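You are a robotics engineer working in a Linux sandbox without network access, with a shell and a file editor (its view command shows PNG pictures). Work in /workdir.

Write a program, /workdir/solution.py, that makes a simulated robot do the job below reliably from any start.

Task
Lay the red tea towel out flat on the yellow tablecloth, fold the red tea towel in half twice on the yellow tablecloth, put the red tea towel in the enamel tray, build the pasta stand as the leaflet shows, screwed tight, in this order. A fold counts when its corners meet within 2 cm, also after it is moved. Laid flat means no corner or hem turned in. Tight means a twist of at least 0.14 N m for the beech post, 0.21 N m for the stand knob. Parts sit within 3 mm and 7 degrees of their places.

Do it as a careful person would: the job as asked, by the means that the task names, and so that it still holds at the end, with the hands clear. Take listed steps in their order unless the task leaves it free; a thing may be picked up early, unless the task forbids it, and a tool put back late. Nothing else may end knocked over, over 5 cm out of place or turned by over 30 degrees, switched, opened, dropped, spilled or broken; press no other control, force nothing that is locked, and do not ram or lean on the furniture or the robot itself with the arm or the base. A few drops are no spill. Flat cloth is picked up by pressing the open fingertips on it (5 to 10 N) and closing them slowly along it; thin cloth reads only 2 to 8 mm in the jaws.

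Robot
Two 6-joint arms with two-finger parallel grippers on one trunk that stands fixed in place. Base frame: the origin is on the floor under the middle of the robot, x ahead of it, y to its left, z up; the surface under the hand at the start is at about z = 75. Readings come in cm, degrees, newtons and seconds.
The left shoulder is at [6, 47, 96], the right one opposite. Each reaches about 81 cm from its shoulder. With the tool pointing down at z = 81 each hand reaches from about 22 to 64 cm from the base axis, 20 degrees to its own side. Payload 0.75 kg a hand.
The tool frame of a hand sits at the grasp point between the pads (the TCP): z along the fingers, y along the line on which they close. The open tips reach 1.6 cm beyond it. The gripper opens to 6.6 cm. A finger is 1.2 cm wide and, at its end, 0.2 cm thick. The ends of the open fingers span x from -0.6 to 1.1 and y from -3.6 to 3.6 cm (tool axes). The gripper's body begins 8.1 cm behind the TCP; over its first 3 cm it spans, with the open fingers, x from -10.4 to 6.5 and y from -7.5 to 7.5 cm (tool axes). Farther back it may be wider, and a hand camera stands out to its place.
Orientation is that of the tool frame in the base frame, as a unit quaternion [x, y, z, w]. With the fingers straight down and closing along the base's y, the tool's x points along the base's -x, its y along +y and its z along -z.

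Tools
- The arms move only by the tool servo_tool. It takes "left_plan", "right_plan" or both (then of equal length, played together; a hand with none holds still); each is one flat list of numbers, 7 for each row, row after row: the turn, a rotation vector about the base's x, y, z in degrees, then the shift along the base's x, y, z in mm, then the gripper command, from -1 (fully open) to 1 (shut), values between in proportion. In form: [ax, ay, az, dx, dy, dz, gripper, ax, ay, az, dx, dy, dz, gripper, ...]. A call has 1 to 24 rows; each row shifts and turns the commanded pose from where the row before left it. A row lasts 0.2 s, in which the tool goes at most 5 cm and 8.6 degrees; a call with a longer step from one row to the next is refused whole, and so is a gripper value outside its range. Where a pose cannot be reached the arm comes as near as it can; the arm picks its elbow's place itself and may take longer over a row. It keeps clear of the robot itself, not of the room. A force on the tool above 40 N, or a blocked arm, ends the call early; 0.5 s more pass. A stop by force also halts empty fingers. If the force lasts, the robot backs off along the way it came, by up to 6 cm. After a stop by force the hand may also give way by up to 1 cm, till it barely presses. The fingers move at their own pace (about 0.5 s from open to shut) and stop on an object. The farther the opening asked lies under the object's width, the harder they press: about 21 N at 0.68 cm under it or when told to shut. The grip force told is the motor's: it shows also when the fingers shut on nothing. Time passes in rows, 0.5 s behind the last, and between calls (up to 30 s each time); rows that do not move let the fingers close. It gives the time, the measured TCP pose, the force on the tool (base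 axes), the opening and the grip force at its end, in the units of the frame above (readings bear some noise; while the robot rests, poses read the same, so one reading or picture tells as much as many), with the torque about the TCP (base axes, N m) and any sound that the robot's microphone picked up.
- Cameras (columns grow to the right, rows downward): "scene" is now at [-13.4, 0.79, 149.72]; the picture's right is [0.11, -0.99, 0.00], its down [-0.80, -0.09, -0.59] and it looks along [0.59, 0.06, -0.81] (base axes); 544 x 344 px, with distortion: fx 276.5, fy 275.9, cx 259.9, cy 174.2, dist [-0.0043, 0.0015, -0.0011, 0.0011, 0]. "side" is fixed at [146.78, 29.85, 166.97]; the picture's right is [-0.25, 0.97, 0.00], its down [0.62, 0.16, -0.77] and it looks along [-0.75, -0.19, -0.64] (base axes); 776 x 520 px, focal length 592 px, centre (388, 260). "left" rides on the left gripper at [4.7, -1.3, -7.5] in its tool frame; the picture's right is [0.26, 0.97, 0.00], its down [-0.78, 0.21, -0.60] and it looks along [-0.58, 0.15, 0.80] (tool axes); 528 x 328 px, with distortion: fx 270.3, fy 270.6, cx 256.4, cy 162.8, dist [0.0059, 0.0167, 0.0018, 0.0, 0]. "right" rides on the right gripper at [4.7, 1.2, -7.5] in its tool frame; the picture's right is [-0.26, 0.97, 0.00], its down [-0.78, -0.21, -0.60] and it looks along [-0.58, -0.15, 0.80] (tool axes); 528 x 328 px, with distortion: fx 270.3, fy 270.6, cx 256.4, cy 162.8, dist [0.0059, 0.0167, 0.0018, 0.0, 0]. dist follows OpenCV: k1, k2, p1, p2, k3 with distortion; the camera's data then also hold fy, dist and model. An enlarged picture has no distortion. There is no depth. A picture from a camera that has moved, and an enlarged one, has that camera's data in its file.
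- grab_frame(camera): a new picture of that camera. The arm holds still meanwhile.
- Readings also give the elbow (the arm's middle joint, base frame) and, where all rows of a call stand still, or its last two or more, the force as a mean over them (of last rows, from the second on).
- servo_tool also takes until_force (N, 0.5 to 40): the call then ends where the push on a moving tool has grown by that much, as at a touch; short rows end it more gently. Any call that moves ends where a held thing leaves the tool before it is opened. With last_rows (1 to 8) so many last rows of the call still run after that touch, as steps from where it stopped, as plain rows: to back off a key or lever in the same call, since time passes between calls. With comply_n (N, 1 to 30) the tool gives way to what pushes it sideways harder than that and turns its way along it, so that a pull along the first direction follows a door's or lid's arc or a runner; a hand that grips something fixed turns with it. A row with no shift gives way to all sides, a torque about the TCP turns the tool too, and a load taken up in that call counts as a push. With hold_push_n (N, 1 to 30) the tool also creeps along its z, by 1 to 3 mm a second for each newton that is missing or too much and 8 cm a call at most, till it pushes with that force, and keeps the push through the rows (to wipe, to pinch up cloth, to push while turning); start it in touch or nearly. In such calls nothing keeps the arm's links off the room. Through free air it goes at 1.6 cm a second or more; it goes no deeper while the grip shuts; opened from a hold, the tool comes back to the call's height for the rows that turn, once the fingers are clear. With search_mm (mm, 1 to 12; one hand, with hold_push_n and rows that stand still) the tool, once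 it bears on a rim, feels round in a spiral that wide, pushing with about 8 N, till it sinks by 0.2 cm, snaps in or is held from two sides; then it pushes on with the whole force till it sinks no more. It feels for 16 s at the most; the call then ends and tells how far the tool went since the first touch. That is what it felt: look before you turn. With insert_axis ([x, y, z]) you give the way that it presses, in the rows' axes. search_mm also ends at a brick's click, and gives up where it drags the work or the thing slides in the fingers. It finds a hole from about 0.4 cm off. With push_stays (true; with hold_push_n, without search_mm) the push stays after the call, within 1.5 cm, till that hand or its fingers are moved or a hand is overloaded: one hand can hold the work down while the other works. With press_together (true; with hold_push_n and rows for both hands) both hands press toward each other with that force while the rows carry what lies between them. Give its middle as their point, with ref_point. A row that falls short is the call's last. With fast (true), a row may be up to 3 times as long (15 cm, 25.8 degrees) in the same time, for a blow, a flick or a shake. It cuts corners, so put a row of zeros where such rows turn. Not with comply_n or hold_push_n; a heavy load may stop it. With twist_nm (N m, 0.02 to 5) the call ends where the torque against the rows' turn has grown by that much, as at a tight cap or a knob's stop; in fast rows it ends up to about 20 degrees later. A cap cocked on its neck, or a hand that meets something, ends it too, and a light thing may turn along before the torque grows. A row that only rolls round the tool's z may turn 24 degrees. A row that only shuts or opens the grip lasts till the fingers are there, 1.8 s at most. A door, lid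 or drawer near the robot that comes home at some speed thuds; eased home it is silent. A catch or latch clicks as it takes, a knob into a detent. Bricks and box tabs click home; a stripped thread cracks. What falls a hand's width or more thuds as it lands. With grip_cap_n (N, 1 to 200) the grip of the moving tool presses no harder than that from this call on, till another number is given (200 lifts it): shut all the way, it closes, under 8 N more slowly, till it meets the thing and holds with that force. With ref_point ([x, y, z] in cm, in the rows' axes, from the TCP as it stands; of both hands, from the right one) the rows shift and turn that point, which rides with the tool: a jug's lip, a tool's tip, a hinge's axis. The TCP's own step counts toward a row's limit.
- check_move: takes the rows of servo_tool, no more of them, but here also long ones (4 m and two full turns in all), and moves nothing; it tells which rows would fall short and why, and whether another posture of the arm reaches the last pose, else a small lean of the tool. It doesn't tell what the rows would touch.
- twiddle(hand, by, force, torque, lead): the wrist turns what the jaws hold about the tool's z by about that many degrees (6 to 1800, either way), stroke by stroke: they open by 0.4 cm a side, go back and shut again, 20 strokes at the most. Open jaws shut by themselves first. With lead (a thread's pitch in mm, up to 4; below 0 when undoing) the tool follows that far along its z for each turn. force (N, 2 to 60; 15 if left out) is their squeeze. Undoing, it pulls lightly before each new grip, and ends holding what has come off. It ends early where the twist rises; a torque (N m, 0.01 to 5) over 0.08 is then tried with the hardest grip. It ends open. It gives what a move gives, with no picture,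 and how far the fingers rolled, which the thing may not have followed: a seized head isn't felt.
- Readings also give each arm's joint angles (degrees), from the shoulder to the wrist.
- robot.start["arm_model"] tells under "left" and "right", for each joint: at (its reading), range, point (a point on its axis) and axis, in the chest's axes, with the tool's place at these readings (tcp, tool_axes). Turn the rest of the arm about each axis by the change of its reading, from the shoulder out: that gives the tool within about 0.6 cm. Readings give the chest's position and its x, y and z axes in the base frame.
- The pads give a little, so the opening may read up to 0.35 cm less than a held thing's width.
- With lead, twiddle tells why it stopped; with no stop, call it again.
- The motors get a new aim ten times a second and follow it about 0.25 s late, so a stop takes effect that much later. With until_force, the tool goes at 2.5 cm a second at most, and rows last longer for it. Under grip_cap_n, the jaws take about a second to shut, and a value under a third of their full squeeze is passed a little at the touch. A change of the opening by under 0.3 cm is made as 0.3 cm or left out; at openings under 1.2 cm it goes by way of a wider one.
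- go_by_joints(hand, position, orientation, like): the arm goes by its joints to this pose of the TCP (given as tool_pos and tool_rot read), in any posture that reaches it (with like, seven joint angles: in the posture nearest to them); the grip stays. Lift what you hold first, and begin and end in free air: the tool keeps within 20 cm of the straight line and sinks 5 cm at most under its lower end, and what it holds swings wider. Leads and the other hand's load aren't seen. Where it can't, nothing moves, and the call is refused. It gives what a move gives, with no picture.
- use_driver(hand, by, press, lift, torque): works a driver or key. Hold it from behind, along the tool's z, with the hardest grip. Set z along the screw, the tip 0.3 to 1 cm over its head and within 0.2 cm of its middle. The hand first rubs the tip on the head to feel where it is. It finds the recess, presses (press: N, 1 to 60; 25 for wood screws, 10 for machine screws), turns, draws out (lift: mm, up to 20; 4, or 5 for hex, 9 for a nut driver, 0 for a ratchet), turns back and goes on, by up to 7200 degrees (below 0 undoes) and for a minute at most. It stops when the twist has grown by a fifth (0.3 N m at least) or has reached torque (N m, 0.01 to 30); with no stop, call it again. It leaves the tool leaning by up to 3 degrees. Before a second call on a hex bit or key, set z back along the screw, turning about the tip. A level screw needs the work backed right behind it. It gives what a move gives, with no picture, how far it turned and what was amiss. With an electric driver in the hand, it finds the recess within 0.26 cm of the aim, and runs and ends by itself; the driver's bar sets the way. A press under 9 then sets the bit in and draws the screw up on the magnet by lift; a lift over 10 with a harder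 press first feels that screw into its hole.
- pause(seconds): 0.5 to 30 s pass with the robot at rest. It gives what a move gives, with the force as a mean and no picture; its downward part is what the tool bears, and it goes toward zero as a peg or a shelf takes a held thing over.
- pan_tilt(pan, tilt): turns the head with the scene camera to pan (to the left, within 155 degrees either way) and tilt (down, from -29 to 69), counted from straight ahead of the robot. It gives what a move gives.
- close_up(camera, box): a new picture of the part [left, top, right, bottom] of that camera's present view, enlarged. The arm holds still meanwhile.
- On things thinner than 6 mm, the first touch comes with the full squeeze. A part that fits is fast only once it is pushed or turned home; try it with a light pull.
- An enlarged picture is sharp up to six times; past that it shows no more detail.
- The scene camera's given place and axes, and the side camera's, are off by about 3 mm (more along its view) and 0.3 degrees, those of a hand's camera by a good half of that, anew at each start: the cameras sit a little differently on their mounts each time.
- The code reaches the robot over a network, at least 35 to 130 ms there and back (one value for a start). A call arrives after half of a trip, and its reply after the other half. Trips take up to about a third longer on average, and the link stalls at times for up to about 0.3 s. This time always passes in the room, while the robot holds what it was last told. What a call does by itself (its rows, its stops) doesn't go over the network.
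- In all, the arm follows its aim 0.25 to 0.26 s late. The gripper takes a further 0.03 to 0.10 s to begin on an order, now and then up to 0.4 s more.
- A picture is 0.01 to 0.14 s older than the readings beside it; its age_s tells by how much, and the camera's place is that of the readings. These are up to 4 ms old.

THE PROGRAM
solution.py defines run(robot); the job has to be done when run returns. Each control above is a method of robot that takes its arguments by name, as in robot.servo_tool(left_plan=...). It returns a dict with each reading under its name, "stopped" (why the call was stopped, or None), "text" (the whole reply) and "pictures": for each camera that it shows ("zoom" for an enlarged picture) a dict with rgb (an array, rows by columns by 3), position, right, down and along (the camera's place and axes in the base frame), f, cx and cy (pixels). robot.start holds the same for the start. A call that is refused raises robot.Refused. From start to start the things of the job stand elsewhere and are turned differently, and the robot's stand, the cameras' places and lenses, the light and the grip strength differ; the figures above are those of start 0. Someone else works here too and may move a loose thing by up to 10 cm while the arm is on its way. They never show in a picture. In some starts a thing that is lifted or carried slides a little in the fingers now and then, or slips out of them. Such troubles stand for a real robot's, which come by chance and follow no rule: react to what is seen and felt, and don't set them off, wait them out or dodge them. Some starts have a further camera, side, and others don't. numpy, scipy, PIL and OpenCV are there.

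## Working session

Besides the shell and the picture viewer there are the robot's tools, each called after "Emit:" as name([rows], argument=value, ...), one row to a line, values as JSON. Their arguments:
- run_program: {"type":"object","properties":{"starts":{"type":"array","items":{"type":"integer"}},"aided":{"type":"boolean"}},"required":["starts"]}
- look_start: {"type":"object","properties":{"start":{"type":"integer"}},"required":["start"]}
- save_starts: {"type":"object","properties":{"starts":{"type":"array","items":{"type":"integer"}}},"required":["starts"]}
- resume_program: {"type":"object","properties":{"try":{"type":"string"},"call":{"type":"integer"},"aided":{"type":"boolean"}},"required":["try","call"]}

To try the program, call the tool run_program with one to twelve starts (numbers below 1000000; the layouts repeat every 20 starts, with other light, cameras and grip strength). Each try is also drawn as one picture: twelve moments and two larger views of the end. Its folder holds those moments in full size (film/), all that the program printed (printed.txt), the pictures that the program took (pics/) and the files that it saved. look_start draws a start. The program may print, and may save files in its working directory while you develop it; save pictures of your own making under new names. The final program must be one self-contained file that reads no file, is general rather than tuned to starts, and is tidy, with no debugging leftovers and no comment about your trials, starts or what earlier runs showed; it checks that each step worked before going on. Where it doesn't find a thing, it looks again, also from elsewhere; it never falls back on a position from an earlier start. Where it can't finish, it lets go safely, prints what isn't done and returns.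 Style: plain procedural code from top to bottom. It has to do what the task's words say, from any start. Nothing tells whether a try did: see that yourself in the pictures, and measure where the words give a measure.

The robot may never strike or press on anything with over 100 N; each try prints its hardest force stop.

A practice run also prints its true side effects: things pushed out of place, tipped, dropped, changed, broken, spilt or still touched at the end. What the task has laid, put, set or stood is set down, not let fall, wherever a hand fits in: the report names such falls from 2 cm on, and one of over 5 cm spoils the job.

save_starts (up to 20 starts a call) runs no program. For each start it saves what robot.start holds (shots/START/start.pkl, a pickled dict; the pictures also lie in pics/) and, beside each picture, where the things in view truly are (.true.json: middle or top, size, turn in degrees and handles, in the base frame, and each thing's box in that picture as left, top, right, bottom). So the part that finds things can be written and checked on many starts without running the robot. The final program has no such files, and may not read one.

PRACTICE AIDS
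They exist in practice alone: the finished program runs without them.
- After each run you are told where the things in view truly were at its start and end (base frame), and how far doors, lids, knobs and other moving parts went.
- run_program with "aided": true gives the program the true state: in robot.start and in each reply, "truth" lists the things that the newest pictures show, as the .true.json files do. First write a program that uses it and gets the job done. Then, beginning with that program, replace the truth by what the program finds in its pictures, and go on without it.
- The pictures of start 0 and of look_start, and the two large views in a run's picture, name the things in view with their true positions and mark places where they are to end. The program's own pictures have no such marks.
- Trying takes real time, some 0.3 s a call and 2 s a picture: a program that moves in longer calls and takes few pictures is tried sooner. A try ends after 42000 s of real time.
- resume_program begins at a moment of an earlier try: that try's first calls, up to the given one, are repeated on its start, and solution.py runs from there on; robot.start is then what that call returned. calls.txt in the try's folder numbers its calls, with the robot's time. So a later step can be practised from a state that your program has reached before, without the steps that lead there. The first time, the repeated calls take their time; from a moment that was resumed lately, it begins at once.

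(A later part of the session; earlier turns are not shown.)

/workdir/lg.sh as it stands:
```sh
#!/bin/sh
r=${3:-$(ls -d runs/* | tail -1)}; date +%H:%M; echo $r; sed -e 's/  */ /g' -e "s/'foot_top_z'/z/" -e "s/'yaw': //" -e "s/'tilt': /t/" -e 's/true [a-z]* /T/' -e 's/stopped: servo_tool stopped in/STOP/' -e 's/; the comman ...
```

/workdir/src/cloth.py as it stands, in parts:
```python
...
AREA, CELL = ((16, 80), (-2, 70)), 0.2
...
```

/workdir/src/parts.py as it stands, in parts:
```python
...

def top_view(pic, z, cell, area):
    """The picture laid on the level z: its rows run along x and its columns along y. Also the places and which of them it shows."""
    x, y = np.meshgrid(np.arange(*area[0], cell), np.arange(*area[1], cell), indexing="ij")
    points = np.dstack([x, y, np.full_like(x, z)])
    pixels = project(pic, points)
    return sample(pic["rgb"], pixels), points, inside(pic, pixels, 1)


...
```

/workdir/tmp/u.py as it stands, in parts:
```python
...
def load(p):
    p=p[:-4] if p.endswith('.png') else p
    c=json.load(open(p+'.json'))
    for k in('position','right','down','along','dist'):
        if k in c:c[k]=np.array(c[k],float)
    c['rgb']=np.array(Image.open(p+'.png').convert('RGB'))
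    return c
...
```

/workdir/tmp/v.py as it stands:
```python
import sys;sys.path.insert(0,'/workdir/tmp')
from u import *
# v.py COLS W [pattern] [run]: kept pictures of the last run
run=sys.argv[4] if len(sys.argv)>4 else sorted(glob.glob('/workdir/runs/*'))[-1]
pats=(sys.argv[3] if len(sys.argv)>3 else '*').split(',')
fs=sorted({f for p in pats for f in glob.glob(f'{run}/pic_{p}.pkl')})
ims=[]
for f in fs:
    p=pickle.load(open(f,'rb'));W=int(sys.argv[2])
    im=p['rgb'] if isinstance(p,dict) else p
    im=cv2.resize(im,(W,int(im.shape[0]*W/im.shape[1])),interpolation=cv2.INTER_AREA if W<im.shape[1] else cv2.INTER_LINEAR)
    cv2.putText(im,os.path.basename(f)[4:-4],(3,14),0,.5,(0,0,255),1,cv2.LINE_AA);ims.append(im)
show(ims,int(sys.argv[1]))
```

Emit:
resume_program(try="022_start0", call=51, aided=true)

```text
start 0: the program crashed; ended at 120 s after 17 calls; force stops 0; side effects: towel tray was pushed out of place; pasta towel is still touched; picture: runs/051_start0/film.png
truly, at the start (base frame, cm): red tea towel middle [46.5, 27.4, 76.0], its own corners [[29.7, 34.5, 75.1], [28.4, 21.3, 75.1], [63.8, 21.8, 75.1], [61.5, 36.3, 75.1]], 51% lying open; yellow tablecloth top [58.6, 16.1, 75.0], turned -90.0 degrees; towel tray top [39.6, 48.6, 75.4], turned -75.0 degrees; marble foot middle [50.1, 3.1, 77.6], turned -90.0 degrees; walnut hub middle [34.6, 5.1, 77.0], turned -90.0 degrees; brass washer middle [49.1, -12.9, 76.9], turned -90.0 degrees; drying rod middle [36.1, -2.4, 77.1], turned -90.0 degrees; drying rod middle [36.1, -6.2, 77.1], turned -90.0 degrees; drying rod middle [36.1, -10.0, 77.1], turned -90.0 degrees; drying rod middle [36.1, -13.8, 77.1], turned -90.0 degrees; drying rod middle [36.1, -17.6, 77.1],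 turned -90.0 degrees; drying rod middle [36.1, -21.4, 77.1], turned -90.0 degrees; drying rod middle [36.1, -25.2, 77.1], turned -90.0 degrees; drying rod middle [36.1, -29.0, 77.1], turned -90.0 degrees; beech post middle [55.6, -17.8, 77.7], turned 0.0 degrees; stand knob middle [49.1, -20.9, 77.4], turned -90.0 degrees
truly, at the end (base frame, cm): red tea towel middle [43.5, 28.9, 80.8], its own corners [[26.2, 19.6, 75.5], [27.9, 25.6, 89.0], [55.7, 25.4, 89.6], [63.0, 24.5, 75.1]], 38% lying open; yellow tablecloth top [58.6, 16.1, 75.0], turned -90.0 degrees; towel tray top [40.0, 62.4, 75.4], turned -90.0 degrees; marble foot middle [50.1, 3.1, 77.6], turned -90.0 degrees; walnut hub middle [34.6, 5.1, 77.0], turned -90.0 degrees; brass washer middle [49.1, -12.9, 76.9], turned -90.0 degrees; drying rod middle [36.1, -2.4, 77.1], turned -90.0 degrees; drying rod middle [36.1, -6.2, 77.1], turned -90.0 degrees; drying rod middle [36.1, -10.0, 77.1], turned -90.0 degrees; drying rod middle [36.1, -13.8, 77.1], turned -90.0 degrees; drying rod middle [36.1, -17.6, 77.1], turned -90.0 degrees; drying rod middle [36.1, -21.4, 77.1], turned -90.0 degrees; drying rod middle [36.1, -25.2, 77.1], turned -90.0 degrees; drying rod middle [36.1, -29.0, 77.1], turned -90.0 degrees; beech post middle [55.6, -17.8, 77.7], turned 0.0 degrees; stand knob middle [49.1, -20.9, 77.4], turned -90.0 degrees
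Traceback (most recent call last):
  File "solution.py", line 1946, in run
    foldy()
    ~~~~~^^
  File "solution.py", line 1941, in foldy
    both([over(*s) for s in arc(13.85, 1.2, short, drop)], 2); both([over(short, drop)], 1); hs('over'); tw('over', 1)
    ~~~~^^^^^^^^^^^^^^^^^^^^^^^^^^^^^^^^^^^^^^^^^^^^^^^^^^^^^
  File "solution.py", line 1226, in both
    return carry({hand: [fingertips(hand, *s[k]) for s in steps] for k, hand in enumerate(("right", "left"))}, step, **options)
  File "solution.py", line 279, in carry
    ways = lines(paths, step)
  File "solution.py", line 272, in lines
    raise Failed(f"the {hand} arm does not reach {np.round(p + by).tolist()}")
<run_path>.Failed: the right arm does not reach [29.0, 32.0, 89.0]
```

```bash
cd /workdir && ./lg.sh bear 220; ls $(ls -d runs/* | tail -1)/*.pkl | xargs -n1 basename | tr '\n' ' '
```

```text
13:23
runs/051_start0
100#52 flat (array([24.2, 13.8, 75.1, 61.9, 12.8, 75.1, 61.4, 40.8, 75.1, 24.6, 41.4, 75.9]), 1.0, 76.5) seen [61. 40.8 25.2 40.8 24.8 14. 61.6 13.] 1009.24
111#59 pinched left [57.2 14.3 75.5] t-0.36 o1.22 F[10.5 -4.6 7.4] right [29.5 15.2 75.5] t-0.98 o0.22 F[-5.7 -12.3 9.4]
111#60 pinched (array([29.5, 15.4, 76.4, 57.5, 12.8, 75.1, 62.5, 39.4, 75.1, 24.7, 40.2, 75.8]), 0.94, 77.1) seen [62.2 39.4 25.2 40.2 27.6 17.2 59.4 13.2] 784.8
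111#61 28.33 5.24 88.86 88.6
117#63 hang left [57.1 12.1 103.5] t-21.26 o1.22 F[0.8 -1.1 -1.6] right [29.4 13.1 103.1] t-11.18 o0.22 F[0.3 -1.5 -4.2]
117#64 hang (array([29.3, 13.2, 104. , 56.7, 10. , 103.7, 62.6, 12.2, 82. , 27.6, 13.8, 77.5]), 0.21, 105.2) seen [51. 23.6 53.6 21. 57.2 22.4 54.2 24.2] 11.64
120#66 half left [56.5 27.7 89.6] t-0.88 o1.22 F[7.4 -3.3 1.2] right [28.6 26.2 88.2] t-15.27 o0.22 F[-2.2 -11.9 2.]
120#67 half (array([28.3, 25.8, 89. , 56.1, 25.6, 89.6, 63.4, 24.8, 75.1, 26.6, 19.8, 75.5]), 0.38, 91.5) seen [71.4 36. 48. 34.4 46.4 25. 63. 24.8] 183.92
120#68 checkpoint half
  File "solution.py", line 1941, in foldy
    both([over(*s) for s in arc(13.85, 1.2, short, drop)], 2); both([over(short, drop)], 1); hs('over'); tw('over', 1)
    ~~~~^^^^^^^^^^^^^^^^^^^^^^^^^^^^^^^^^^^^^^^^^^^^^^^^^^^^^
  File "solution.py", line 1226, in both
    return carry({hand: [fingertips(hand, *s[k]) for s in steps] for k, hand in enumerate(("right", "left"))}, step, **options)
cp_half.pkl moves.pkl pic_0052_flat.pkl pic_0052_scene.pkl pic_0053_curl.pkl pic_0053_scene.pkl pic_0055_curl_s.pkl pic_0060_pinched.pkl pic_0060_scene.pkl pic_0061_pinched_s.pkl pic_0064_hang.pkl pic_0064_scene.pkl pic_0065_hang_s.pkl pic_0067_half.pkl pic_0067_scene.pkl pic_0068_half_s.pkl 
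```

```bash
cd /workdir && python3 tmp/v.py 3 560 '0053_curl,0055*,0060_pinched,*_pinched_s,*hang_s,*half_s'
```

```text
(no output)
```

View /workdir/tmp/m.png

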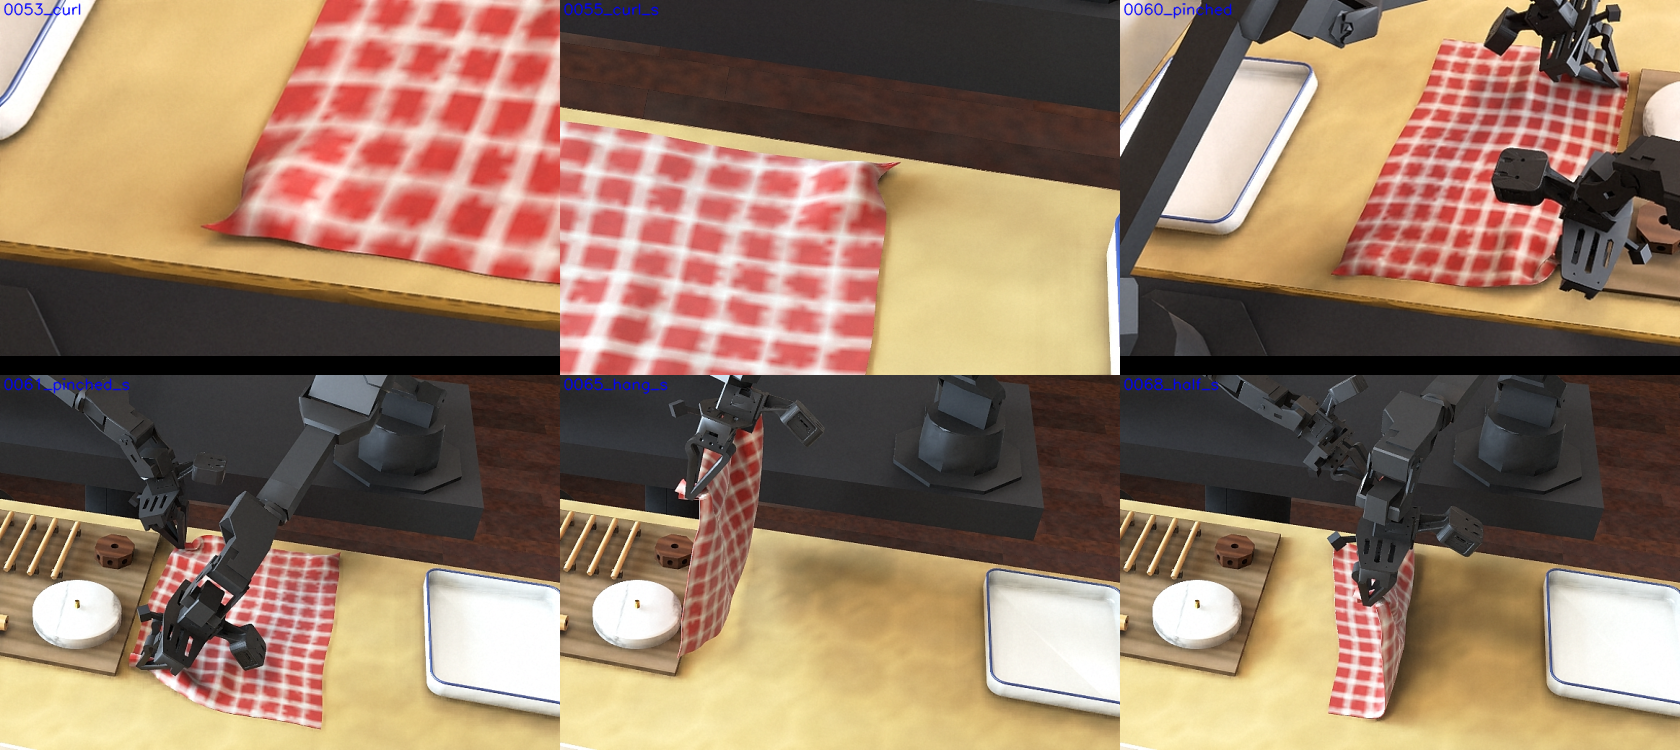

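```bash
cd /workdir && for r in 025 026 027 028 036 037; do ./lg.sh 'bear\|checkpoint' 200 runs/${r}_start0 | sed -e 's/seen.*//' -e 's/(array(//' | tail -n +2 | head -24; done; cat src/e16.py
```

```text
runs/025_start0
100#52 flat [24.2, 13.8, 75.1, 61.9, 12.8, 75.1, 61.4, 40.8, 75.1, 24.6, 41.4, 75.9]), 1.0, 76.5) 
118#63 back [23.5, 13. , 75.1, 60.9, 13.4, 75.1, 59.8, 41. , 75.1, 22.2, 40.4, 75.5]), 1.0, 75.9) 
118#64 [42.01 14.2 75.1] [41.02 38.8 75.1]
137#70 pinched left [40.8 38.8 75.1] o0.54 F[0.6 0.5 10.] right [42.1 14.6 75.6] o0.36 F[-3.1 -4.6 10.]
137#71 pinched [25.8, 13. , 75.1, 59.3, 14. , 75.1, 56.8, 41.8, 75.1, 24.1, 40.8, 75.6]), 0.91, 77.6) 
140#73 up left [41. 38.8 94.] o0.25 F[-1. -1.2 -4.1] right [42. 14.8 92.2] o0.29 F[-0.9 -1.1 -3.2]
140#74 up [43.3, 15.6, 75.2, 46.1, 15.8, 75.1, 45.9, 41.2, 78.4, 41.4, 43. , 77.1]), 0.13, 95.6) 
146#77 turned left [49.7 30.1 92.2] o0.25 F[4.7 -2.3 1.3] right [24.8 29.1 91.7] o0.29 F[1.4 3.1 1.6]
146#78 turned [25.2, 29.2, 75.4, 24.6, 28.6, 75.2, 51. , 27.8, 75.6, 52.1, 29.8, 75.3]), 0.12, 93.8) 
150#80 down left [48.9 15.7 76.7] o0.25 F[-7.9 6.8 2.6] right [25. 14.3 77.] o0.29 F[2.6 10. -3.9]
150#81 down [24.1, 29.8, 75.2, 23.4, 30.8, 75.1, 51.2, 30.8, 75.1, 50.9, 32.4, 75.9]), 0.48, 78.3) 
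162#89 fold1 [24.2, 29.8, 75.2, 23.5, 31. , 75.1, 51.2, 30.8, 75.1, 50.8, 32.6, 75.9]), 0.52, 77.1) 
162#90 w [-0.39 -0.92 0.]
162#91 [[23.5 30.95 75.1]
 [51.2 30.75 75.1]] [37.43 30.85 75.33] [38.19 14.45 75.33] [37.45 30.57 75.33]
185#99 pinched2 left [38. 30.1 75.1] o0.65 F[-2.7 1.9 8.7] right [38.5 15.2 75.6] o0.65 F[-5.4 -9.1 8.6]
185#100 pinched2 [28.1, 32. , 75.1, 26.6, 31.6, 75.1, 51.2, 30.2, 75.1, 50. , 32.4, 75.3]), 0.43, 78.0) 
188#102 up2 left [39.6 29.8 88.8] o0.22 F[0.1 0.4 -3.] right [39.4 15.2 87.2] o0.36 F[-1.6 -1.6 -4.3]
188#103 up2 [40.5, 31.8, 80.8, 40. , 32.2, 76.9, 41.5, 31. , 77.9, 40.4, 32.4, 79.2]), 0.16, 91.4) 
192#105 down2 left [27.8 29.7 78.5] o0.22 F[4.1 -2.5 -2.5] right [28.3 14.8 79.] o0.36 F[-4.6 -12.9 -0.3]
192#106 down2 [32.8, 31.6, 76.8, 38.8, 31.8, 75.1, 39.1, 30.4, 75.3, 38.1, 32.8, 75.2]), 0.22, 81.2) 
204#114 fold2 [32.8, 32.2, 76. , 39.1, 31.8, 75.1, 39.3, 30.2, 75.3, 38.3, 32.6, 75.4]), 0.26, 78.6) 
runs/026_start0
100#52 flat [24.2, 13.8, 75.1, 61.9, 12.8, 75.1, 61.4, 40.8, 75.1, 24.6, 41.4, 75.9]), 1.0, 76.5) 
100#52 [42.63 14.01 75.1] [42.18 39.01 75.1]
119#58 pinched left [42. 39. 75.1] o0.4 F[1.7 0.8 9.4] right [42.9 14.2 75.7] o0.4 F[-4.5 -7. 9.4]
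119#59 pinched [27.3, 11.8, 75.1, 60.2, 13. , 75.1, 59.7, 41.2, 75.1, 22.8, 39.2, 75.7]), 0.94, 76.9) 
122#60 lost left [42.1 39.7 95.9] o0.0 F[0.3 -0.1 -3.2] right [43. 14.6 95.2] o0.25 F[3.6 6.8 -1.3]
runs/027_start0
100#52 flat [24.2, 13.8, 75.1, 61.9, 12.8, 75.1, 61.4, 40.8, 75.1, 24.6, 41.4, 75.9]), 1.0, 76.5) 
100#53 [42.61 14.85 75.1] [42.19 38.45 75.1]
122#61 empty left [42.7 38.3 75.1] o0.0 F[-3.6 1.2 8.8] right [43. 15.2 75.7] o0.4 F[-4.4 -7.2 9.2]
runs/028_start0
100#52 flat [24.2, 13.8, 75.1, 61.9, 12.8, 75.1, 61.4, 40.8, 75.1, 24.6, 41.4, 75.9]), 1.0, 76.5) 
100#53 [43.01 14.85 75.1] [42.59 38.45 75.1]
120#59 pinched left [42.6 38.4 75.1] o0.43 F[0.7 0.3 9.2] right [43.3 15.2 75.7] o0.4 F[-4.6 -5.8 9.9]
120#60 pinched [27.1, 13.2, 75.1, 59.6, 13.2, 75.1, 58.4, 41.2, 75.1, 25.6, 41. , 75.7]), 0.89, 77.7) 
123#61 up left [42.7 39.2 95.8] o0.25 F[0.1 -0.2 -3.5] right [43.8 15.5 95.2] o0.25 F[-1.5 -1.6 -4.2]
123#62 up [44.3, 15.2, 77.8, 44. , 14.4, 78. , 44.6, 41.6, 79.2, 44. , 42.6, 78.9]), 0.09, 97.4) 
130#65 turned left [49.2 31.1 94.] o0.25 F[4.4 -1.8 1.6] right [25.2 30.3 93.] o0.25 F[1. -0.3 2.2]
130#66 turned [24.1, 31.2, 78.1, 25.2, 31.2, 75.5, 51.3, 28.4, 77.5, 51.4, 31.6, 77.5]), 0.11, 95.6) 
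134#68 down left [48.9 15.1 77.1] o0.25 F[-9. 6.7 1.2] right [24.9 14. 76.9] o0.25 F[4. 8. -3.4]
134#69 down [22.9, 30.6, 75.2, 23.2, 30.6, 75.1, 49.2, 28.8, 75.1, 50.6, 31.8, 75.6]), 0.5, 78.7) 
147#77 fold1 [22.9, 30.4, 75.2, 23.2, 30.6, 75.1, 49.2, 28.8, 75.1, 50.6, 31.8, 75.6]), 0.52, 76.9) 
147#79 [36.2 29.65 75.1] [36.05 13.79 75.1] [36.21 30.81 75.1]
166#85 pinched2 left [36.4 31.1 75.1] o1.08 F[3. -0.6 10.2] right [36.3 14.7 75.6] o0.47 F[-3.1 -4.8 8.3]
166#86 pinched2 [26.1, 31.2, 75.1, 24.6, 30.6, 75.1, 47. , 29.4, 75.1, 48.2, 32.4, 75.5]), 0.43, 77.8) 
169#88 up2 left [37.4 31.9 89.9] o1.01 F[-0.4 -1.3 -4.7] right [37.2 14.8 89.5] o0.29 F[-0.6 -1.6 -3.5]
169#89 up2 [36.4, 29.6, 79.3, 31.7, 23.2, 75.1, 41.5, 22.8, 75.1, 37.8, 31.8, 77.6]), 0.17, 91.7) 
173#91 down2 left [26.1 31.8 78.4] o1.01 F[5. -3.1 -3.] right [25.8 14.4 78.3] o0.29 F[0.8 2.6 1.7]
173#92 down2 [33.1, 31. , 76. , 31.1, 22.6, 75.1, 40.7, 22.6, 75.1, 35.1, 32. , 75.1]), 0.28, 80.2) 
186#100 fold2 [33.1, 31.2, 75.6, 31.1, 22.6, 75.1, 40.7, 22.6, 75.1, 35.1, 32. , 75.1]), 0.32, 79.1) 
runs/036_start0
163#91 fold1 [24.2, 29.8, 75.2, 23.5, 31. , 75.1, 51.2, 30.8, 75.1, 50.8, 32.6, 75.9]), 0.52, 77.1) 
163#92 [23.21 15.66 75.15] [23.16 28.37 75.15]
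178#100 pinched2 left [28.3 28.2 75.1] t-0.80 o0.4 F[-7.4 1.8 10.1] right [28.1 16.3 75.5] t-0.90 o1.12 F[-7.6 -12.6 9.3]
178#101 pinched2 [27.5, 30.8, 76.6, 26.2, 30.4, 75.1, 50.5, 31.6, 75.1, 49.9, 33.4, 75.8]), 0.44, 78.5) 
183#104 hang2 left [21.5 27.6 100.1] t-0.95 o0.36 F[4. -3.8 0.8] right [21.5 15.5 98.7] t-6.74 o1.12 F[1.8 5.9 -1.2]
183#105 hang2 [21. , 30.4, 101.6, 20.3, 30. , 98.7, 21.4, 32. , 77.4, 21.7, 34.2, 78.1]), 0.07, 103.5) 
185#107 gap left [20.3 27.8 94.4] t0.29 o0.36 F[0.6 -0.7 2.4] right [20.4 15.4 95.1] t-5.73 o1.12 F[0.4 3.1 2.6]
185#108 gap [19.8, 30.6, 95.9, 19. , 30.2, 93. , 18.5, 29.6, 71.3, 18.9, 30.2, 71.9]), 0.1, 97.7) 
189#110 half2 left [41.8 27.8 83.] t1.40 o0.36 F[-5.2 3.1 -0.2] right [42.2 15.2 82.9] t-18.85 o1.12 F[-1.9 -3. 1.7]
189#111 half2 [41.3, 30.4, 84.4, 40.4, 30.2, 81.6, 22.8, 29.8, 75.7, 23.6, 31.8, 75.1]), 0.36, 86.3) 
189#113 a 96.1
193#115 over2 left [29.5 29. 79.5] t-0.05 o0.36 F[4.3 -2.3 -2.] right [30.7 16.7 79.] t-13.05 o1.12 F[2.5 4.2 -2.5]
193#116 over2 [28.5, 31.6, 81. , 28.1, 31.2, 78. , 21.6, 29.2, 75.7, 22.1, 31.4, 75.1]), 0.28, 82.8) 
201#121 fold2 [27.5, 32. , 75.4, 25.8, 30.8, 75.4, 21.5, 29.2, 75.7, 22.1, 31.4, 75.1]), 0.29, 78.9) 
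runs/037_start0
163#91 fold1 [24.2, 29.8, 75.2, 23.5, 31. , 75.1, 51.2, 30.8, 75.1, 50.8, 32.6, 75.9]), 0.52, 77.1) 
173#96 stroked left [49.2 18.7 75.2] t0.08 o0.0 F[-6.8 6.4 7.5] right [25.9 -12.6 91.6] t0.12 o2.99 F[3.5 6.2 -0.8]
174#98 s1 [26.4, 29.8, 75.2, 25.8, 30.8, 75.1, 53.7, 28.4, 75.1, 53.7, 30. , 76.2]), 0.52, 77.0) 
182#102 stroked left [29.5 26.6 75.1] t0.06 o0.0 F[3.6 -7.9 8.3] right [25.9 -12.6 91.6] t0.12 o2.99 F[3.3 5.8 0.5]
186#105 s2 [26.1, 30.2, 75.3, 25.7, 31. , 75.1, 53.7, 28.4, 75.1, 53.7, 30. , 76.2]), 0.51, 77.1) 
186#107 [24.22 16.13 75.2] [25.24 28.68 75.2]
198#112 pinched2 left [30.1 28.6 75.1] t-0.62 o0.43 F[-6.5 2.7 7.4] right [29.3 16.6 75.6] t-1.48 o0.4 F[-6.3 -10.5 8.8]
198#113 pinched2 [29.9, 31. , 76.7, 30.1, 30.2, 76.4, 52.8, 28.8, 75.1, 52.6, 30.4, 76.2]), 0.43, 78.4) 
203#116 hang2 left [21.4 27.9 100.5] t-1.20 o0.43 F[3.6 -4. 0.7] right [21.3 16. 98.6] t-6.59 o0.32 F[-0.4 -1.4 -3.9]
203#117 hang2 [21.1, 30.4, 101.9, 21.3, 29.6, 101.7, 22.3, 31.2, 77.6, 23.5, 33.2, 78.2]), 0.08, 103.7) 
205#119 gap left [20.5 27.8 94.2] t0.19 o0.43 F[1.1 -2.2 3.4] right [20.3 15.3 94.1] t-5.63 o0.32 F[1.6 8.8 1.2]
205#120 gap [20.3, 30.4, 95.7, 20.5, 29.6, 95.5, 21.2, 29.8, 71.2, 22.1, 31.8, 74.8]), 0.09, 97.5) 
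208#122 half2 left [43.7 27.7 84.5] t1.37 o0.43 F[-6. -0.2 2.3] right [43.6 15.1 86.] t-21.15 o0.32 F[1.9 5.3 1.5]
208#123 half2 [43.4, 30. , 85.9, 43.6, 29.2, 85.6, 27.3, 28.4, 75.3, 29. , 31.4, 75.2]), 0.32, 88.3) 
208#125 a 99.01
213#127 over2 left [33.1 28.9 79.5] t0.63 o0.43 F[-0.5 -3.3 -4.6] right [34.8 16.1 79.1] t-17.00 o0.32 F[-6.3 -8.2 1.8]
213#128 over2 [32.4, 31. , 81. , 32.7, 30.4, 80.7, 26.4, 28. , 75.3, 27.5, 31.2, 75.3]), 0.26, 82.8) 
221#133 fold2 [29.2, 31. , 75.4, 28.2, 29.6, 75.6, 26.4, 28. , 75.4, 27.5, 31.2, 75.1]), 0.27, 78.2) 

def held(point, h, yaw, lean, toward=90):
    R = rot(lean * heading(toward - 90)) @ tool(yaw)
    return at_height(point, TABLE + h) - R @ FINGERTIP, R
def go(*steps, step=2.5, **o): return carry({hand: [s[k] for s in steps] for k, hand in enumerate(('right', 'left'))}, step, **o)
def fold1(bias=0.0, taut=0.7):
    c = tc(); v = unit(at_height(c[2] - c[1], 0)); u = np.cross(v, UP); yaw = bearing(v)
    mid = (c[1] + c[2]) / 2 - (18.85 + bias) * u
    out = places(see_towel()['outline']); line = (out[abs((out - mid) @ u) < 3] - mid) @ v
    a, b = mid + (line[line < 0].max() + 1.3) * v, mid + (line[line > 0].min() - 1.3) * v
    log(a, b)
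    if not pinch(dict(right=(a, yaw - 12), left=(b, yaw)), OPEN): return hs('empty'), tw('empty', 1)
    hs('pinched'); tw('pinched')
    r, l = tips('right'), tips('left'); span = apart(r, l) + taut; l = r + span * unit(l - r)
    if not both([((r, 2, yaw - 12), (l, 2, yaw)), ((r, 22, yaw), (l, 21, yaw))], 3): return hs('lost')
    hs('up'); tw('up', 1)
    def bar(x, y, h, a, lean): return held(vec(x, y, 0), h, a, lean, 76), held(vec(x, y, 0) + span * heading(a), h + 0.5 * (lean / 70) ** 2, a, 12 * (1 - a / 90), 90)
    if not go(bar(33, 18, 22, 60, 45), bar(28, 23, 22, 35, 55), bar(25.5, 30.3, 21, 10, 75)): return hs('lost')
    go(bar(25.5, 30.3, 20, 10, 75), step=1); hs('turned'); tw('turned', 1)
    go(bar(25.5, 25, 16, 9, 62), bar(25.5, 20, 10, 6, 48), bar(25.5, 16.5, 5.5, 2, 35), bar(25.5, 15, 3.2, 0, 28), step=14, fast=True); hs('down'); tw('down', 1)
    let_go('left', 'right', width=3); aside(*HANDS); tw('fold1', 1); checkpoint('fold1')
    return True
def fold2(taut=0.8):
    c = tc()
    u = unit(at_height(c[2] + c[3] - c[1] - c[0], 0)); v = np.cross(UP, u); yaw = bearing(v)
    mid = (c[1] + c[2]) / 2
    m = see_towel(); out = places(m['outline']); line = out[abs((out - mid) @ u) < 1.5]
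    a, b = mid + (((line - mid) @ v).min() + 0.9) * v, mid + (((line - mid) @ v).max() - 2.8) * v
    log(mid, a, b)
    if not pinch(dict(right=(a, yaw - 10)), OPEN): return hs('empty')
    hs('pinchedr'); tw('pinchedr', 1)
    if not pinch(dict(left=(b, yaw)), 5): return hs('empty')
    hs('pinched2'); tw('pinched2', 1)
    r, l = tips('right'), tips('left'); l = l + taut * v
    def at(dx, h, dr=0): return (r + dx * u, h + dr, yaw), (l + dx * u, h, yaw)
    if not both([at(0, 2), at(4, 15, 1.5)], 2.5): return hs('lost')
    hs('up2'); tw('up2', 1)
    both([at(4, 13), at(1, 10.5, -.5), at(-3.5, 7, -.5), at(-7.5, 4.2, -.7), at(-10, 3, -.7)], 2.5); hs('down2'); tw('down2', 1)
    let_go('left', 'right', width=3.5); aside(*HANDS); tw('fold2', 1); checkpoint('fold2')
def run(robot):
    again(robot, 51); tw('flat')
    fold1() is True and fold2()
```

```bash
cd /workdir && ./lg.sh 'bear\|checkpoint' 200 runs/022_start0 | sed -e 's/seen.*//' -e 's/(array(//' | tail -n +2 | head -24; ./lg.sh 'bear\|checkpoint' 200 runs/023_start0 | sed -e 's/seen.*//' -e 's/(array(//' | tail -n +2 | head -14; ls runs/022_start0/*.pkl runs/023_start0/*.pkl| xargs -n1 basename | tr '\n' ' '; python3 tmp/v.py 3 600 '*pinched_s,*back_s,*over_s,*_over,*fold1_s,*_fold1' runs/022_start0
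```

```text
runs/022_start0
72#33 start left [23.9 32.8 113.5] o1.04 F[4.2 -2.5 3.] right [25.1 13.1 114.7] o0.25 F[4.1 12.1 4.7]
85#40 laid [23.8, 14. , 75.1, 60.8, 13.4, 75.1, 60.3, 41.2, 75.1, 24.3, 41.4, 75.1]), 1.0, 76.7) 
100#50 flat [24.2, 13.8, 75.1, 61.9, 12.8, 75.1, 61.4, 40.8, 75.1, 24.6, 41.4, 75.9]), 1.0, 76.5) 
120#58 pinched left [27.3 39.5 75.] o0.72 F[2.8 0. 11.1] right [26.9 15.4 75.5] o0.36 F[-2.8 -8.2 8.4]
124#59 back left [27.9 38.7 90.1] o0.25 F[-0.2 0.6 3.] right [28. 15. 89.3] o0.22 F[1.6 2.8 4.7]
124#60 back [27.4, 14.2, 88.1, 47.4, 13.8, 75.1, 46.3, 41.6, 75.1, 27.9, 39. , 92.5]), 0.57, 92.5) 
129#63 over left [41.1 39.7 77.7] o0.25 F[-4.3 -0.1 2.] right [42.1 15.4 76.8] o0.25 F[5.5 9.1 -0.2]
129#64 over [41.3, 14.8, 75.8, 47.6, 14.2, 75.1, 46.3, 41.6, 75.1, 41. , 40. , 80.]), 0.48, 80.0) 
141#72 fold1 [42.6, 14.4, 75.3, 47.6, 13.8, 75.1, 46.3, 41.6, 75.1, 38.2, 40.8, 77.2]), 0.5, 77.7) 
151#77 STOP row 8 (left hand): the held thing left the tool
153#78 drag left [39.8 16. 75.1] o1.15 F[-2.5 2.2 8.7] right [25.6 -12.4 92.3] o5.04 F[-0.3 -0.2 0.]
157#79 end left [39.2 35.5 79.2] o0.32 F[1. -1.3 2.8] right [25.6 -12.4 92.3] o5.04 F[-0.1 -1.3 -0.1]
162#83 fold2 [41.5, 40.6, 77.6, 46.9, 36.8, 78.6, 46.3, 41. , 75.1, 38.5, 39.2, 76.2]), 0.25, 79.1) 
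runs/023_start0
100#52 flat [24.2, 13.8, 75.1, 61.9, 12.8, 75.1, 61.4, 40.8, 75.1, 24.6, 41.4, 75.9]), 1.0, 76.5) 
121#60 pinched left [27.7 39.6 75.] o0.47 F[3.2 -1. 9.] right [27. 15.1 75.5] o0.32 F[-1.6 -5.6 8.8]
128#63 hang left [26.1 39.7 109.6] o0.4 F[3.8 -2. 3.6] right [26. 15.4 110.2] o0.22 F[4.1 12.6 4.1]
128#64 hang [24.6, 16. , 109.1, 24.7, 15. , 76.9, 27.5, 41.8, 77.4, 26.1, 41.6, 110.5]), 0.13, 111.6) 
132#66 half left [43.9 39.6 89.5] o0.4 F[1.3 0.1 2.2] right [43.6 14.4 89.9] o0.22 F[-6.7 -11.1 -0.7]
132#67 half [42.4, 15. , 88.5, 27.3, 13.8, 75.2, 29.1, 41.6, 75.1, 43.8, 41.2, 90.3]), 0.52, 91.3) 
136#70 over left [33.6 39.7 77.7] o0.4 F[-2.2 0.9 1.8] right [32.6 15.1 78.] o0.22 F[-5.2 -12.3 1.4]
136#71 over [31.1, 15.6, 76.9, 27.3, 13.8, 75.3, 29.1, 41.6, 75.1, 33.6, 41.4, 78.6]), 0.5, 79.6) 
147#78 fold1 [29.6, 14.8, 75.3, 27.3, 13.8, 75.3, 29.1, 41.6, 75.1, 28.5, 40.8, 76.]), 0.5, 77.9) 
161#83 pinched left [36.8 27.6 75.1] o0.54 F[0.7 0.5 9.5] right [25.9 -12.5 92.6] o5.0 F[0.4 1. 2.8]
163#84 up left [36.9 22.5 89.8] o0.22 F[-0.1 0.7 -3.8] right [25.9 -12.5 92.6] o5.0 F[0.3 0.6 2.2]
163#85 up [31.4, 22.4, 77.1, 27.5, 14. , 75.2, 29.4, 41.2, 75.5, 35.2, 24.2, 76.1]), 0.31, 91.7) 
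167#87 down left [36.6 33.3 78.6] o0.22 F[0.8 -1.8 3.2] right [25.9 -12.5 92.6] o5.0 F[0.7 0.6 3.6]
cp_back.pkl cp_flat.pkl cp_fold1.pkl cp_fold2.pkl cp_laid.pkl pic_0040_laid.pkl pic_0041_laid_s.pkl pic_0050_flat.pkl pic_0051_flat_s.pkl pic_0060_back.pkl pic_0061_back_s.pkl pic_0064_over.pkl pic_0065_over_s.pkl pic_0072_fold1.pkl pic_0073_fold1_s.pkl pic_0083_fold2.pkl pic_0084_fold2_s.pkl cp_fold1.pkl cp_fold2.pkl cp_half.pkl pic_0052_flat.pkl pic_0064_hang.pkl pic_0065_hang_s.pkl pic_0067_half.pkl pic_0068_half_s.pkl pic_0071_over.pkl pic_0072_over_s.pkl pic_0078_fold1.pkl pic_0079_fold1_s.pkl pic_0085_up.pkl pic_0086_up_s.pkl pic_0088_down.pkl pic_0089_down_s.pkl pic_0093_fold2.pkl pic_0094_fold2_s.pkl 
```

View /workdir/tmp/m.png

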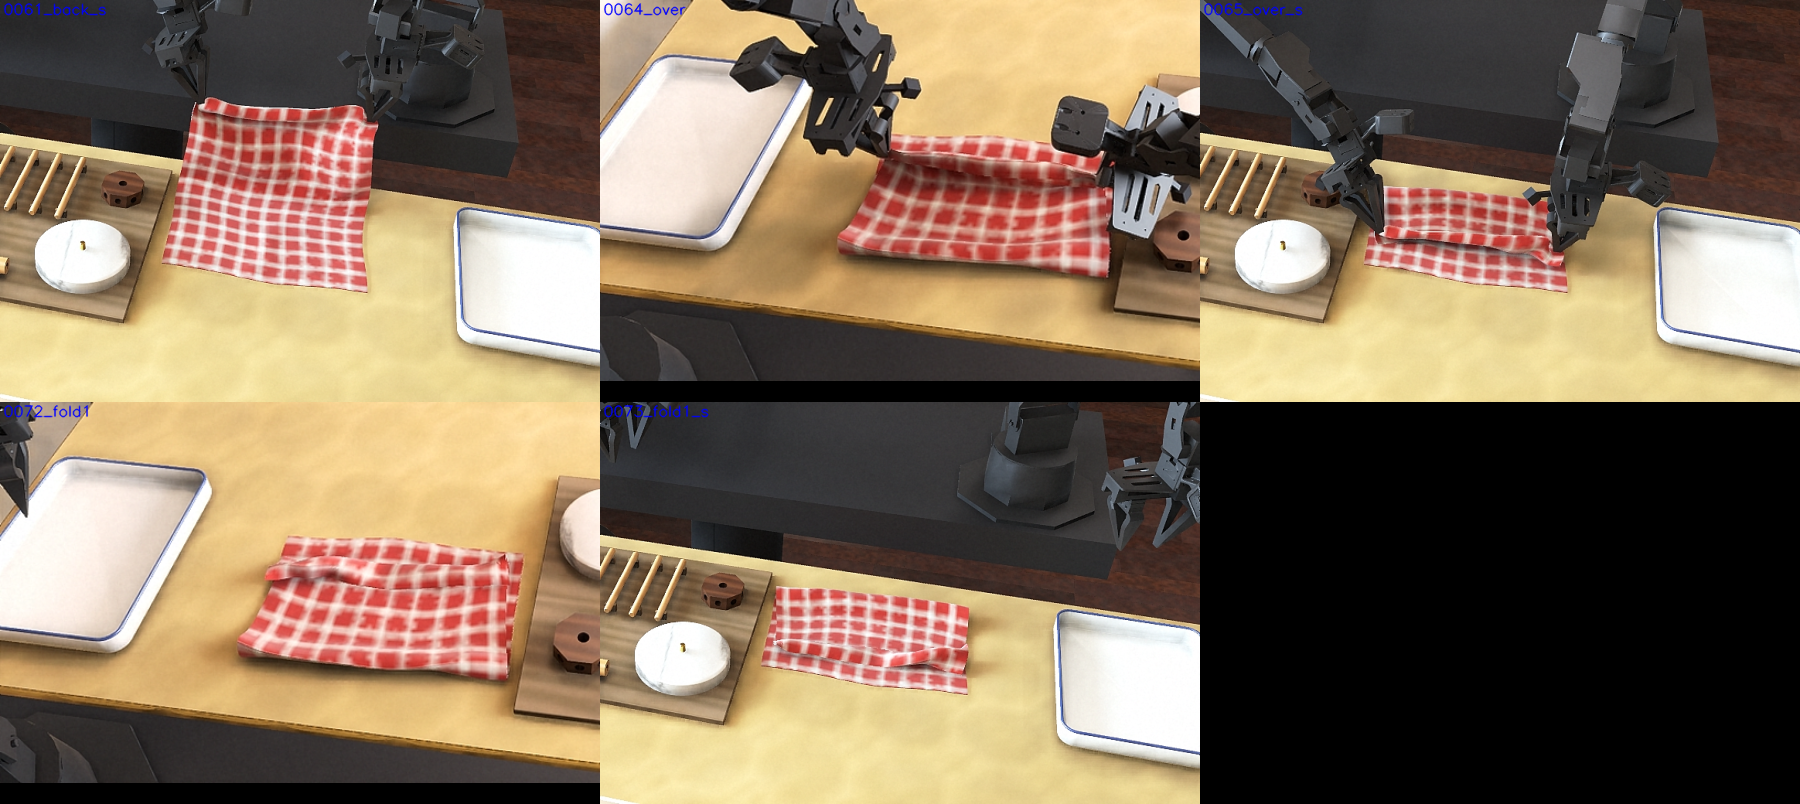

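```bash
cd /workdir && for r in 013 014 015 016 017 018 019 020 021; do echo $r $(ls runs/${r}_start0/*.pkl | xargs -n1 basename | grep pic_ | grep -v _s.pkl | sed 's/pic_00*//;s/.pkl//' | tr '\n' ' '); done; cat > tmp/nl.py <<'E'
import sys,pickle,glob,numpy as np,cv2
ns={};exec(open('/workdir/src/core.py').read()+open('/workdir/src/vision.py').read()+open('/workdir/src/parts.py').read(),ns)
ims=[]
for a in sys.argv[1:]:
    r,n=a.split(':');f=glob.glob(f'/workdir/runs/{r}_*/pic_*{n}.pkl')[-1];p=pickle.load(open(f,'rb'))
    rgb=ns['top_view'](p,75.2,0.1,((18,66),(8,50)))[0]
    im=np.ascontiguousarray(rgb[::-1,::-1,::-1]).astype(np.uint8);cv2.putText(im,a,(3,14),0,.5,(255,0,0));ims.append(im)
while len(ims)%4: ims.append(ims[0]*0)
cv2.imwrite('/workdir/tmp/m.png',np.vstack([np.hstack(ims[i:i+4]) for i in range(0,len(ims),4)]))
E
```

```text
013 153_start 169_up 175_unturned 190_pulled 197_h2 212_h2 225_h2 237_h2 249_h3 261_h3 272_h3 284_h0 295_h0 307_h1 315_end
014 4_start 25_nr 42_fl 54_fr 65_nl
015 4_start 24_nr 45_fl 55_d3 67_d1 77_d3 88_d1 98_up
016 4_start 22_nr 31_hem 47_d2 57_d1 67_d3 76_d3 87_d1 91_flat 100_up
017 4_start 22_nr 37_hang 40_touch 43_push 46_half 49_down 56_flat
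018 23_nr 33_low 36_down 41_free 48_hang 51_a 56_b 61_c 68_flat
019 4_start 24_nr 32_hang 38_laid 46_hang2 49_down2 57_flat
020 35_hang 38_held 45_laid 57_flat 67_back
021 35_v1 40_v2 45_v3 51_laid 62_flat
```

```bash
cd /workdir && python3 tmp/nl.py 013:153_start 013:315_end 014:65_nl 016:91_flat 017:56_flat 019:24_nr 019:38_laid 020:45_laid 021:51_laid 022:40_laid 022:50_flat 018:68_flat; grep -h "flat\|_end\| end\|laid\| nl" runs/01[3-9]_start0/log.txt runs/02[01]_start0/log.txt | sed -e 's/  */ /g' -e 's/seen.*//' | grep array | cut -c1-150
```

```text
[623#315 1555] end (array([28. , 16.95, 75.1 , 65.5 , 17.95, 75.5 , 63.9 , 43.65, 75.1 , 26.4 , 43.75, 75.1 ]), 0.99, 76.5) 
[131#65 532] nl (array([26.9 , 13.55, 75.1 , 62.7 , 13.55, 75.1 , 60.1 , 38.75, 75.1 , 24.9 , 40.55, 75.1 ]), 0.95, 76.3) 
[184#91 624] flat (array([27. , 17.6, 75.1, 64.1, 18. , 75.1, 65.6, 37.8, 75.1, 30.3, 36.6, 75.1]), 0.84, 77.7) 
[88#56 300] flat (array([23.2, 12.2, 75.1, 44.4, 12.2, 75.1, 49.5, 32.2, 75.4, 26.1, 36.6, 75.1]), 0.47, 79.2) 
[110#68 274] flat (array([38.6, 34.4, 75.1, 46.6, 34.2, 75.1, 53.1, 43.6, 75.4, 22.3, 43. , 75. ]), 0.4, 79.6) 
[78#38 219] laid (array([27.5, 14. , 79. , 53.1, 11.4, 75.1, 56.1, 38.6, 75.1, 21. , 38.8, 71.4]), 0.85, 80.7) 
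[111#57 352] flat (array([23.4, 17. , 75.1, 39.5, 9.2, 77. , 43.2, 35.2, 75.7, 43.3, 15.6, 76.8]), 0.34, 79.2) 
[87#45 271] laid (array([21.7, 13.8, 74.5, 58.8, 10.6, 76.1, 60.3, 38. , 75.1, 23. , 40.8, 75.9]), 1.0, 76.3) 
[117#57 361] flat (array([21.7, 13.8, 74.5, 58.9, 10.6, 76.1, 60.2, 37.8, 75.1, 23. , 40.8, 75.9]), 0.99, 76.3) 
[105#51 161] laid (array([22.1, 14.6, 74.9, 59.3, 14.4, 75.1, 51.9, 37. , 75.1, 23.9, 41.6, 75.8]), 0.87, 78.4) 
[127#62 211] flat (array([27.6, 15. , 75.1, 64.4, 17.6, 75.1, 52.1, 36.2, 75.1, 28.5, 42.2, 75.8]), 0.8, 78.1) 
```

View /workdir/tmp/m.png

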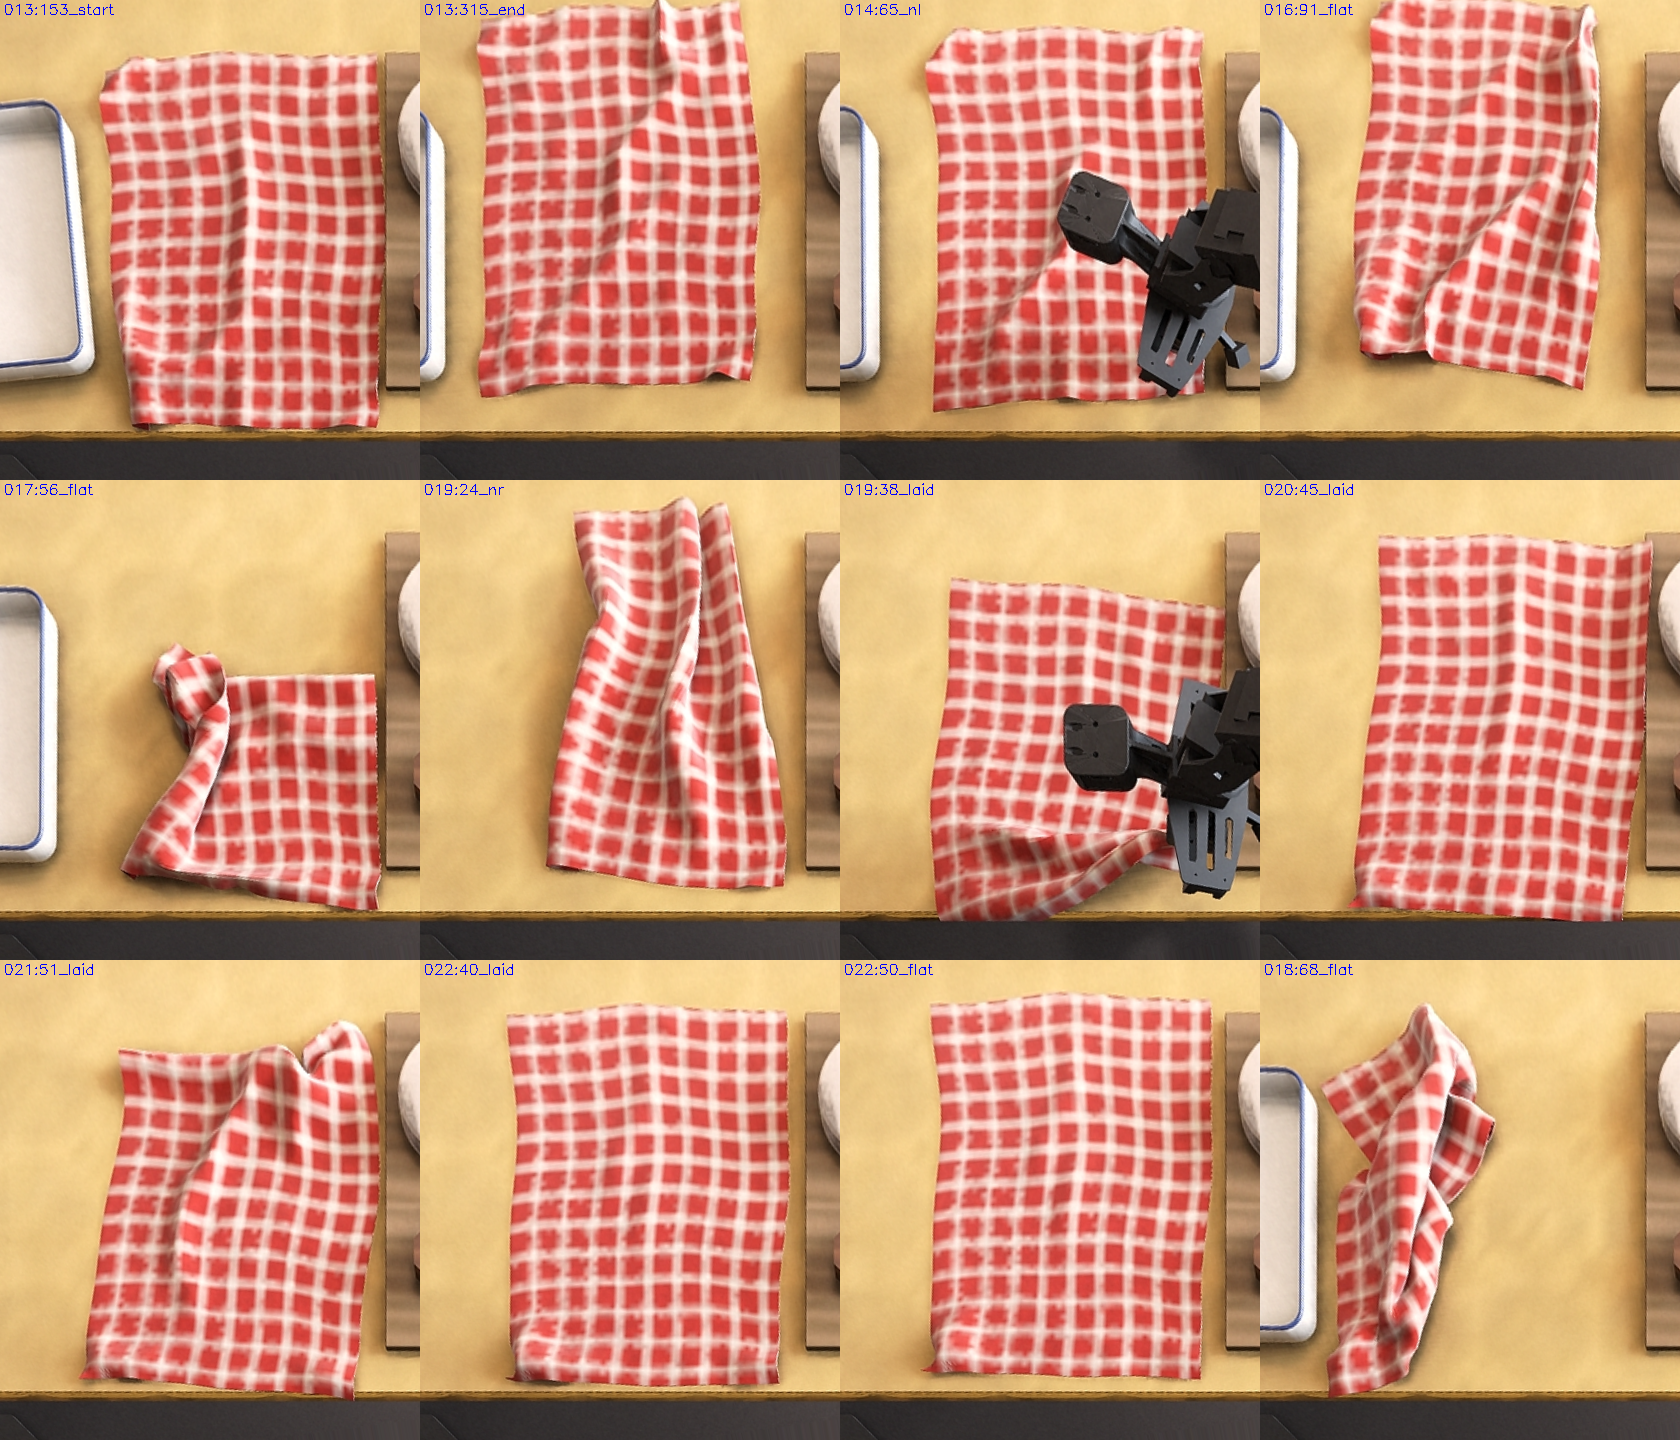

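```bash
cd /workdir && cat > tmp/nl.py <<'E'
# top views with a 5 cm grid: nl.py COLS CELL x0,x1,y0,y1 run:name ...
import sys,pickle,glob,numpy as np,cv2
ns={};exec(open('/workdir/src/core.py').read()+open('/workdir/src/vision.py').read()+open('/workdir/src/parts.py').read(),ns)
ims=[];cols=int(sys.argv[1]);cell=float(sys.argv[2]);x0,x1,y0,y1=eval(sys.argv[3])
for a in sys.argv[4:]:
    r,n=a.split(':');f=sorted(glob.glob(f'/workdir/runs/{r}*/pic_*{n}.pkl'))[-1];p=pickle.load(open(f,'rb'))
    rgb=ns['top_view'](p,75.2,cell,((x0,x1),(y0,y1)))[0]
    im=np.ascontiguousarray(rgb[::-1,::-1,::-1]).astype(np.uint8);cv2.putText(im,a,(30,14),0,.5,(255,0,0))
    for x in range((x0//5+1)*5,x1,5):
        cv2.putText(im,str(x),(0,int((x1-x)/cell)+4),0,.35,(0,0,0))
        for y in range((y0//5+1)*5,y1,5): cv2.circle(im,(int((y1-y)/cell),int((x1-x)/cell)),1,(255,0,0),-1)
    for y in range((y0//5+1)*5,y1,5): cv2.putText(im,str(y),(int((y1-y)/cell)-6,im.shape[0]-3),0,.35,(0,200,0))
    ims.append(im)
while len(ims)%cols: ims.append(ims[0]*0)
cv2.imwrite('/workdir/tmp/m.png',np.vstack([np.hstack(ims[i:i+cols]) for i in range(0,len(ims),cols)]))
E
python3 tmp/nl.py 3 0.07 19,53,9,47 022:64_over 022:72_fold1 022:83_fold2 023:71_over 023:78_fold1 037:133_fold2
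```

```text
(no output)
```

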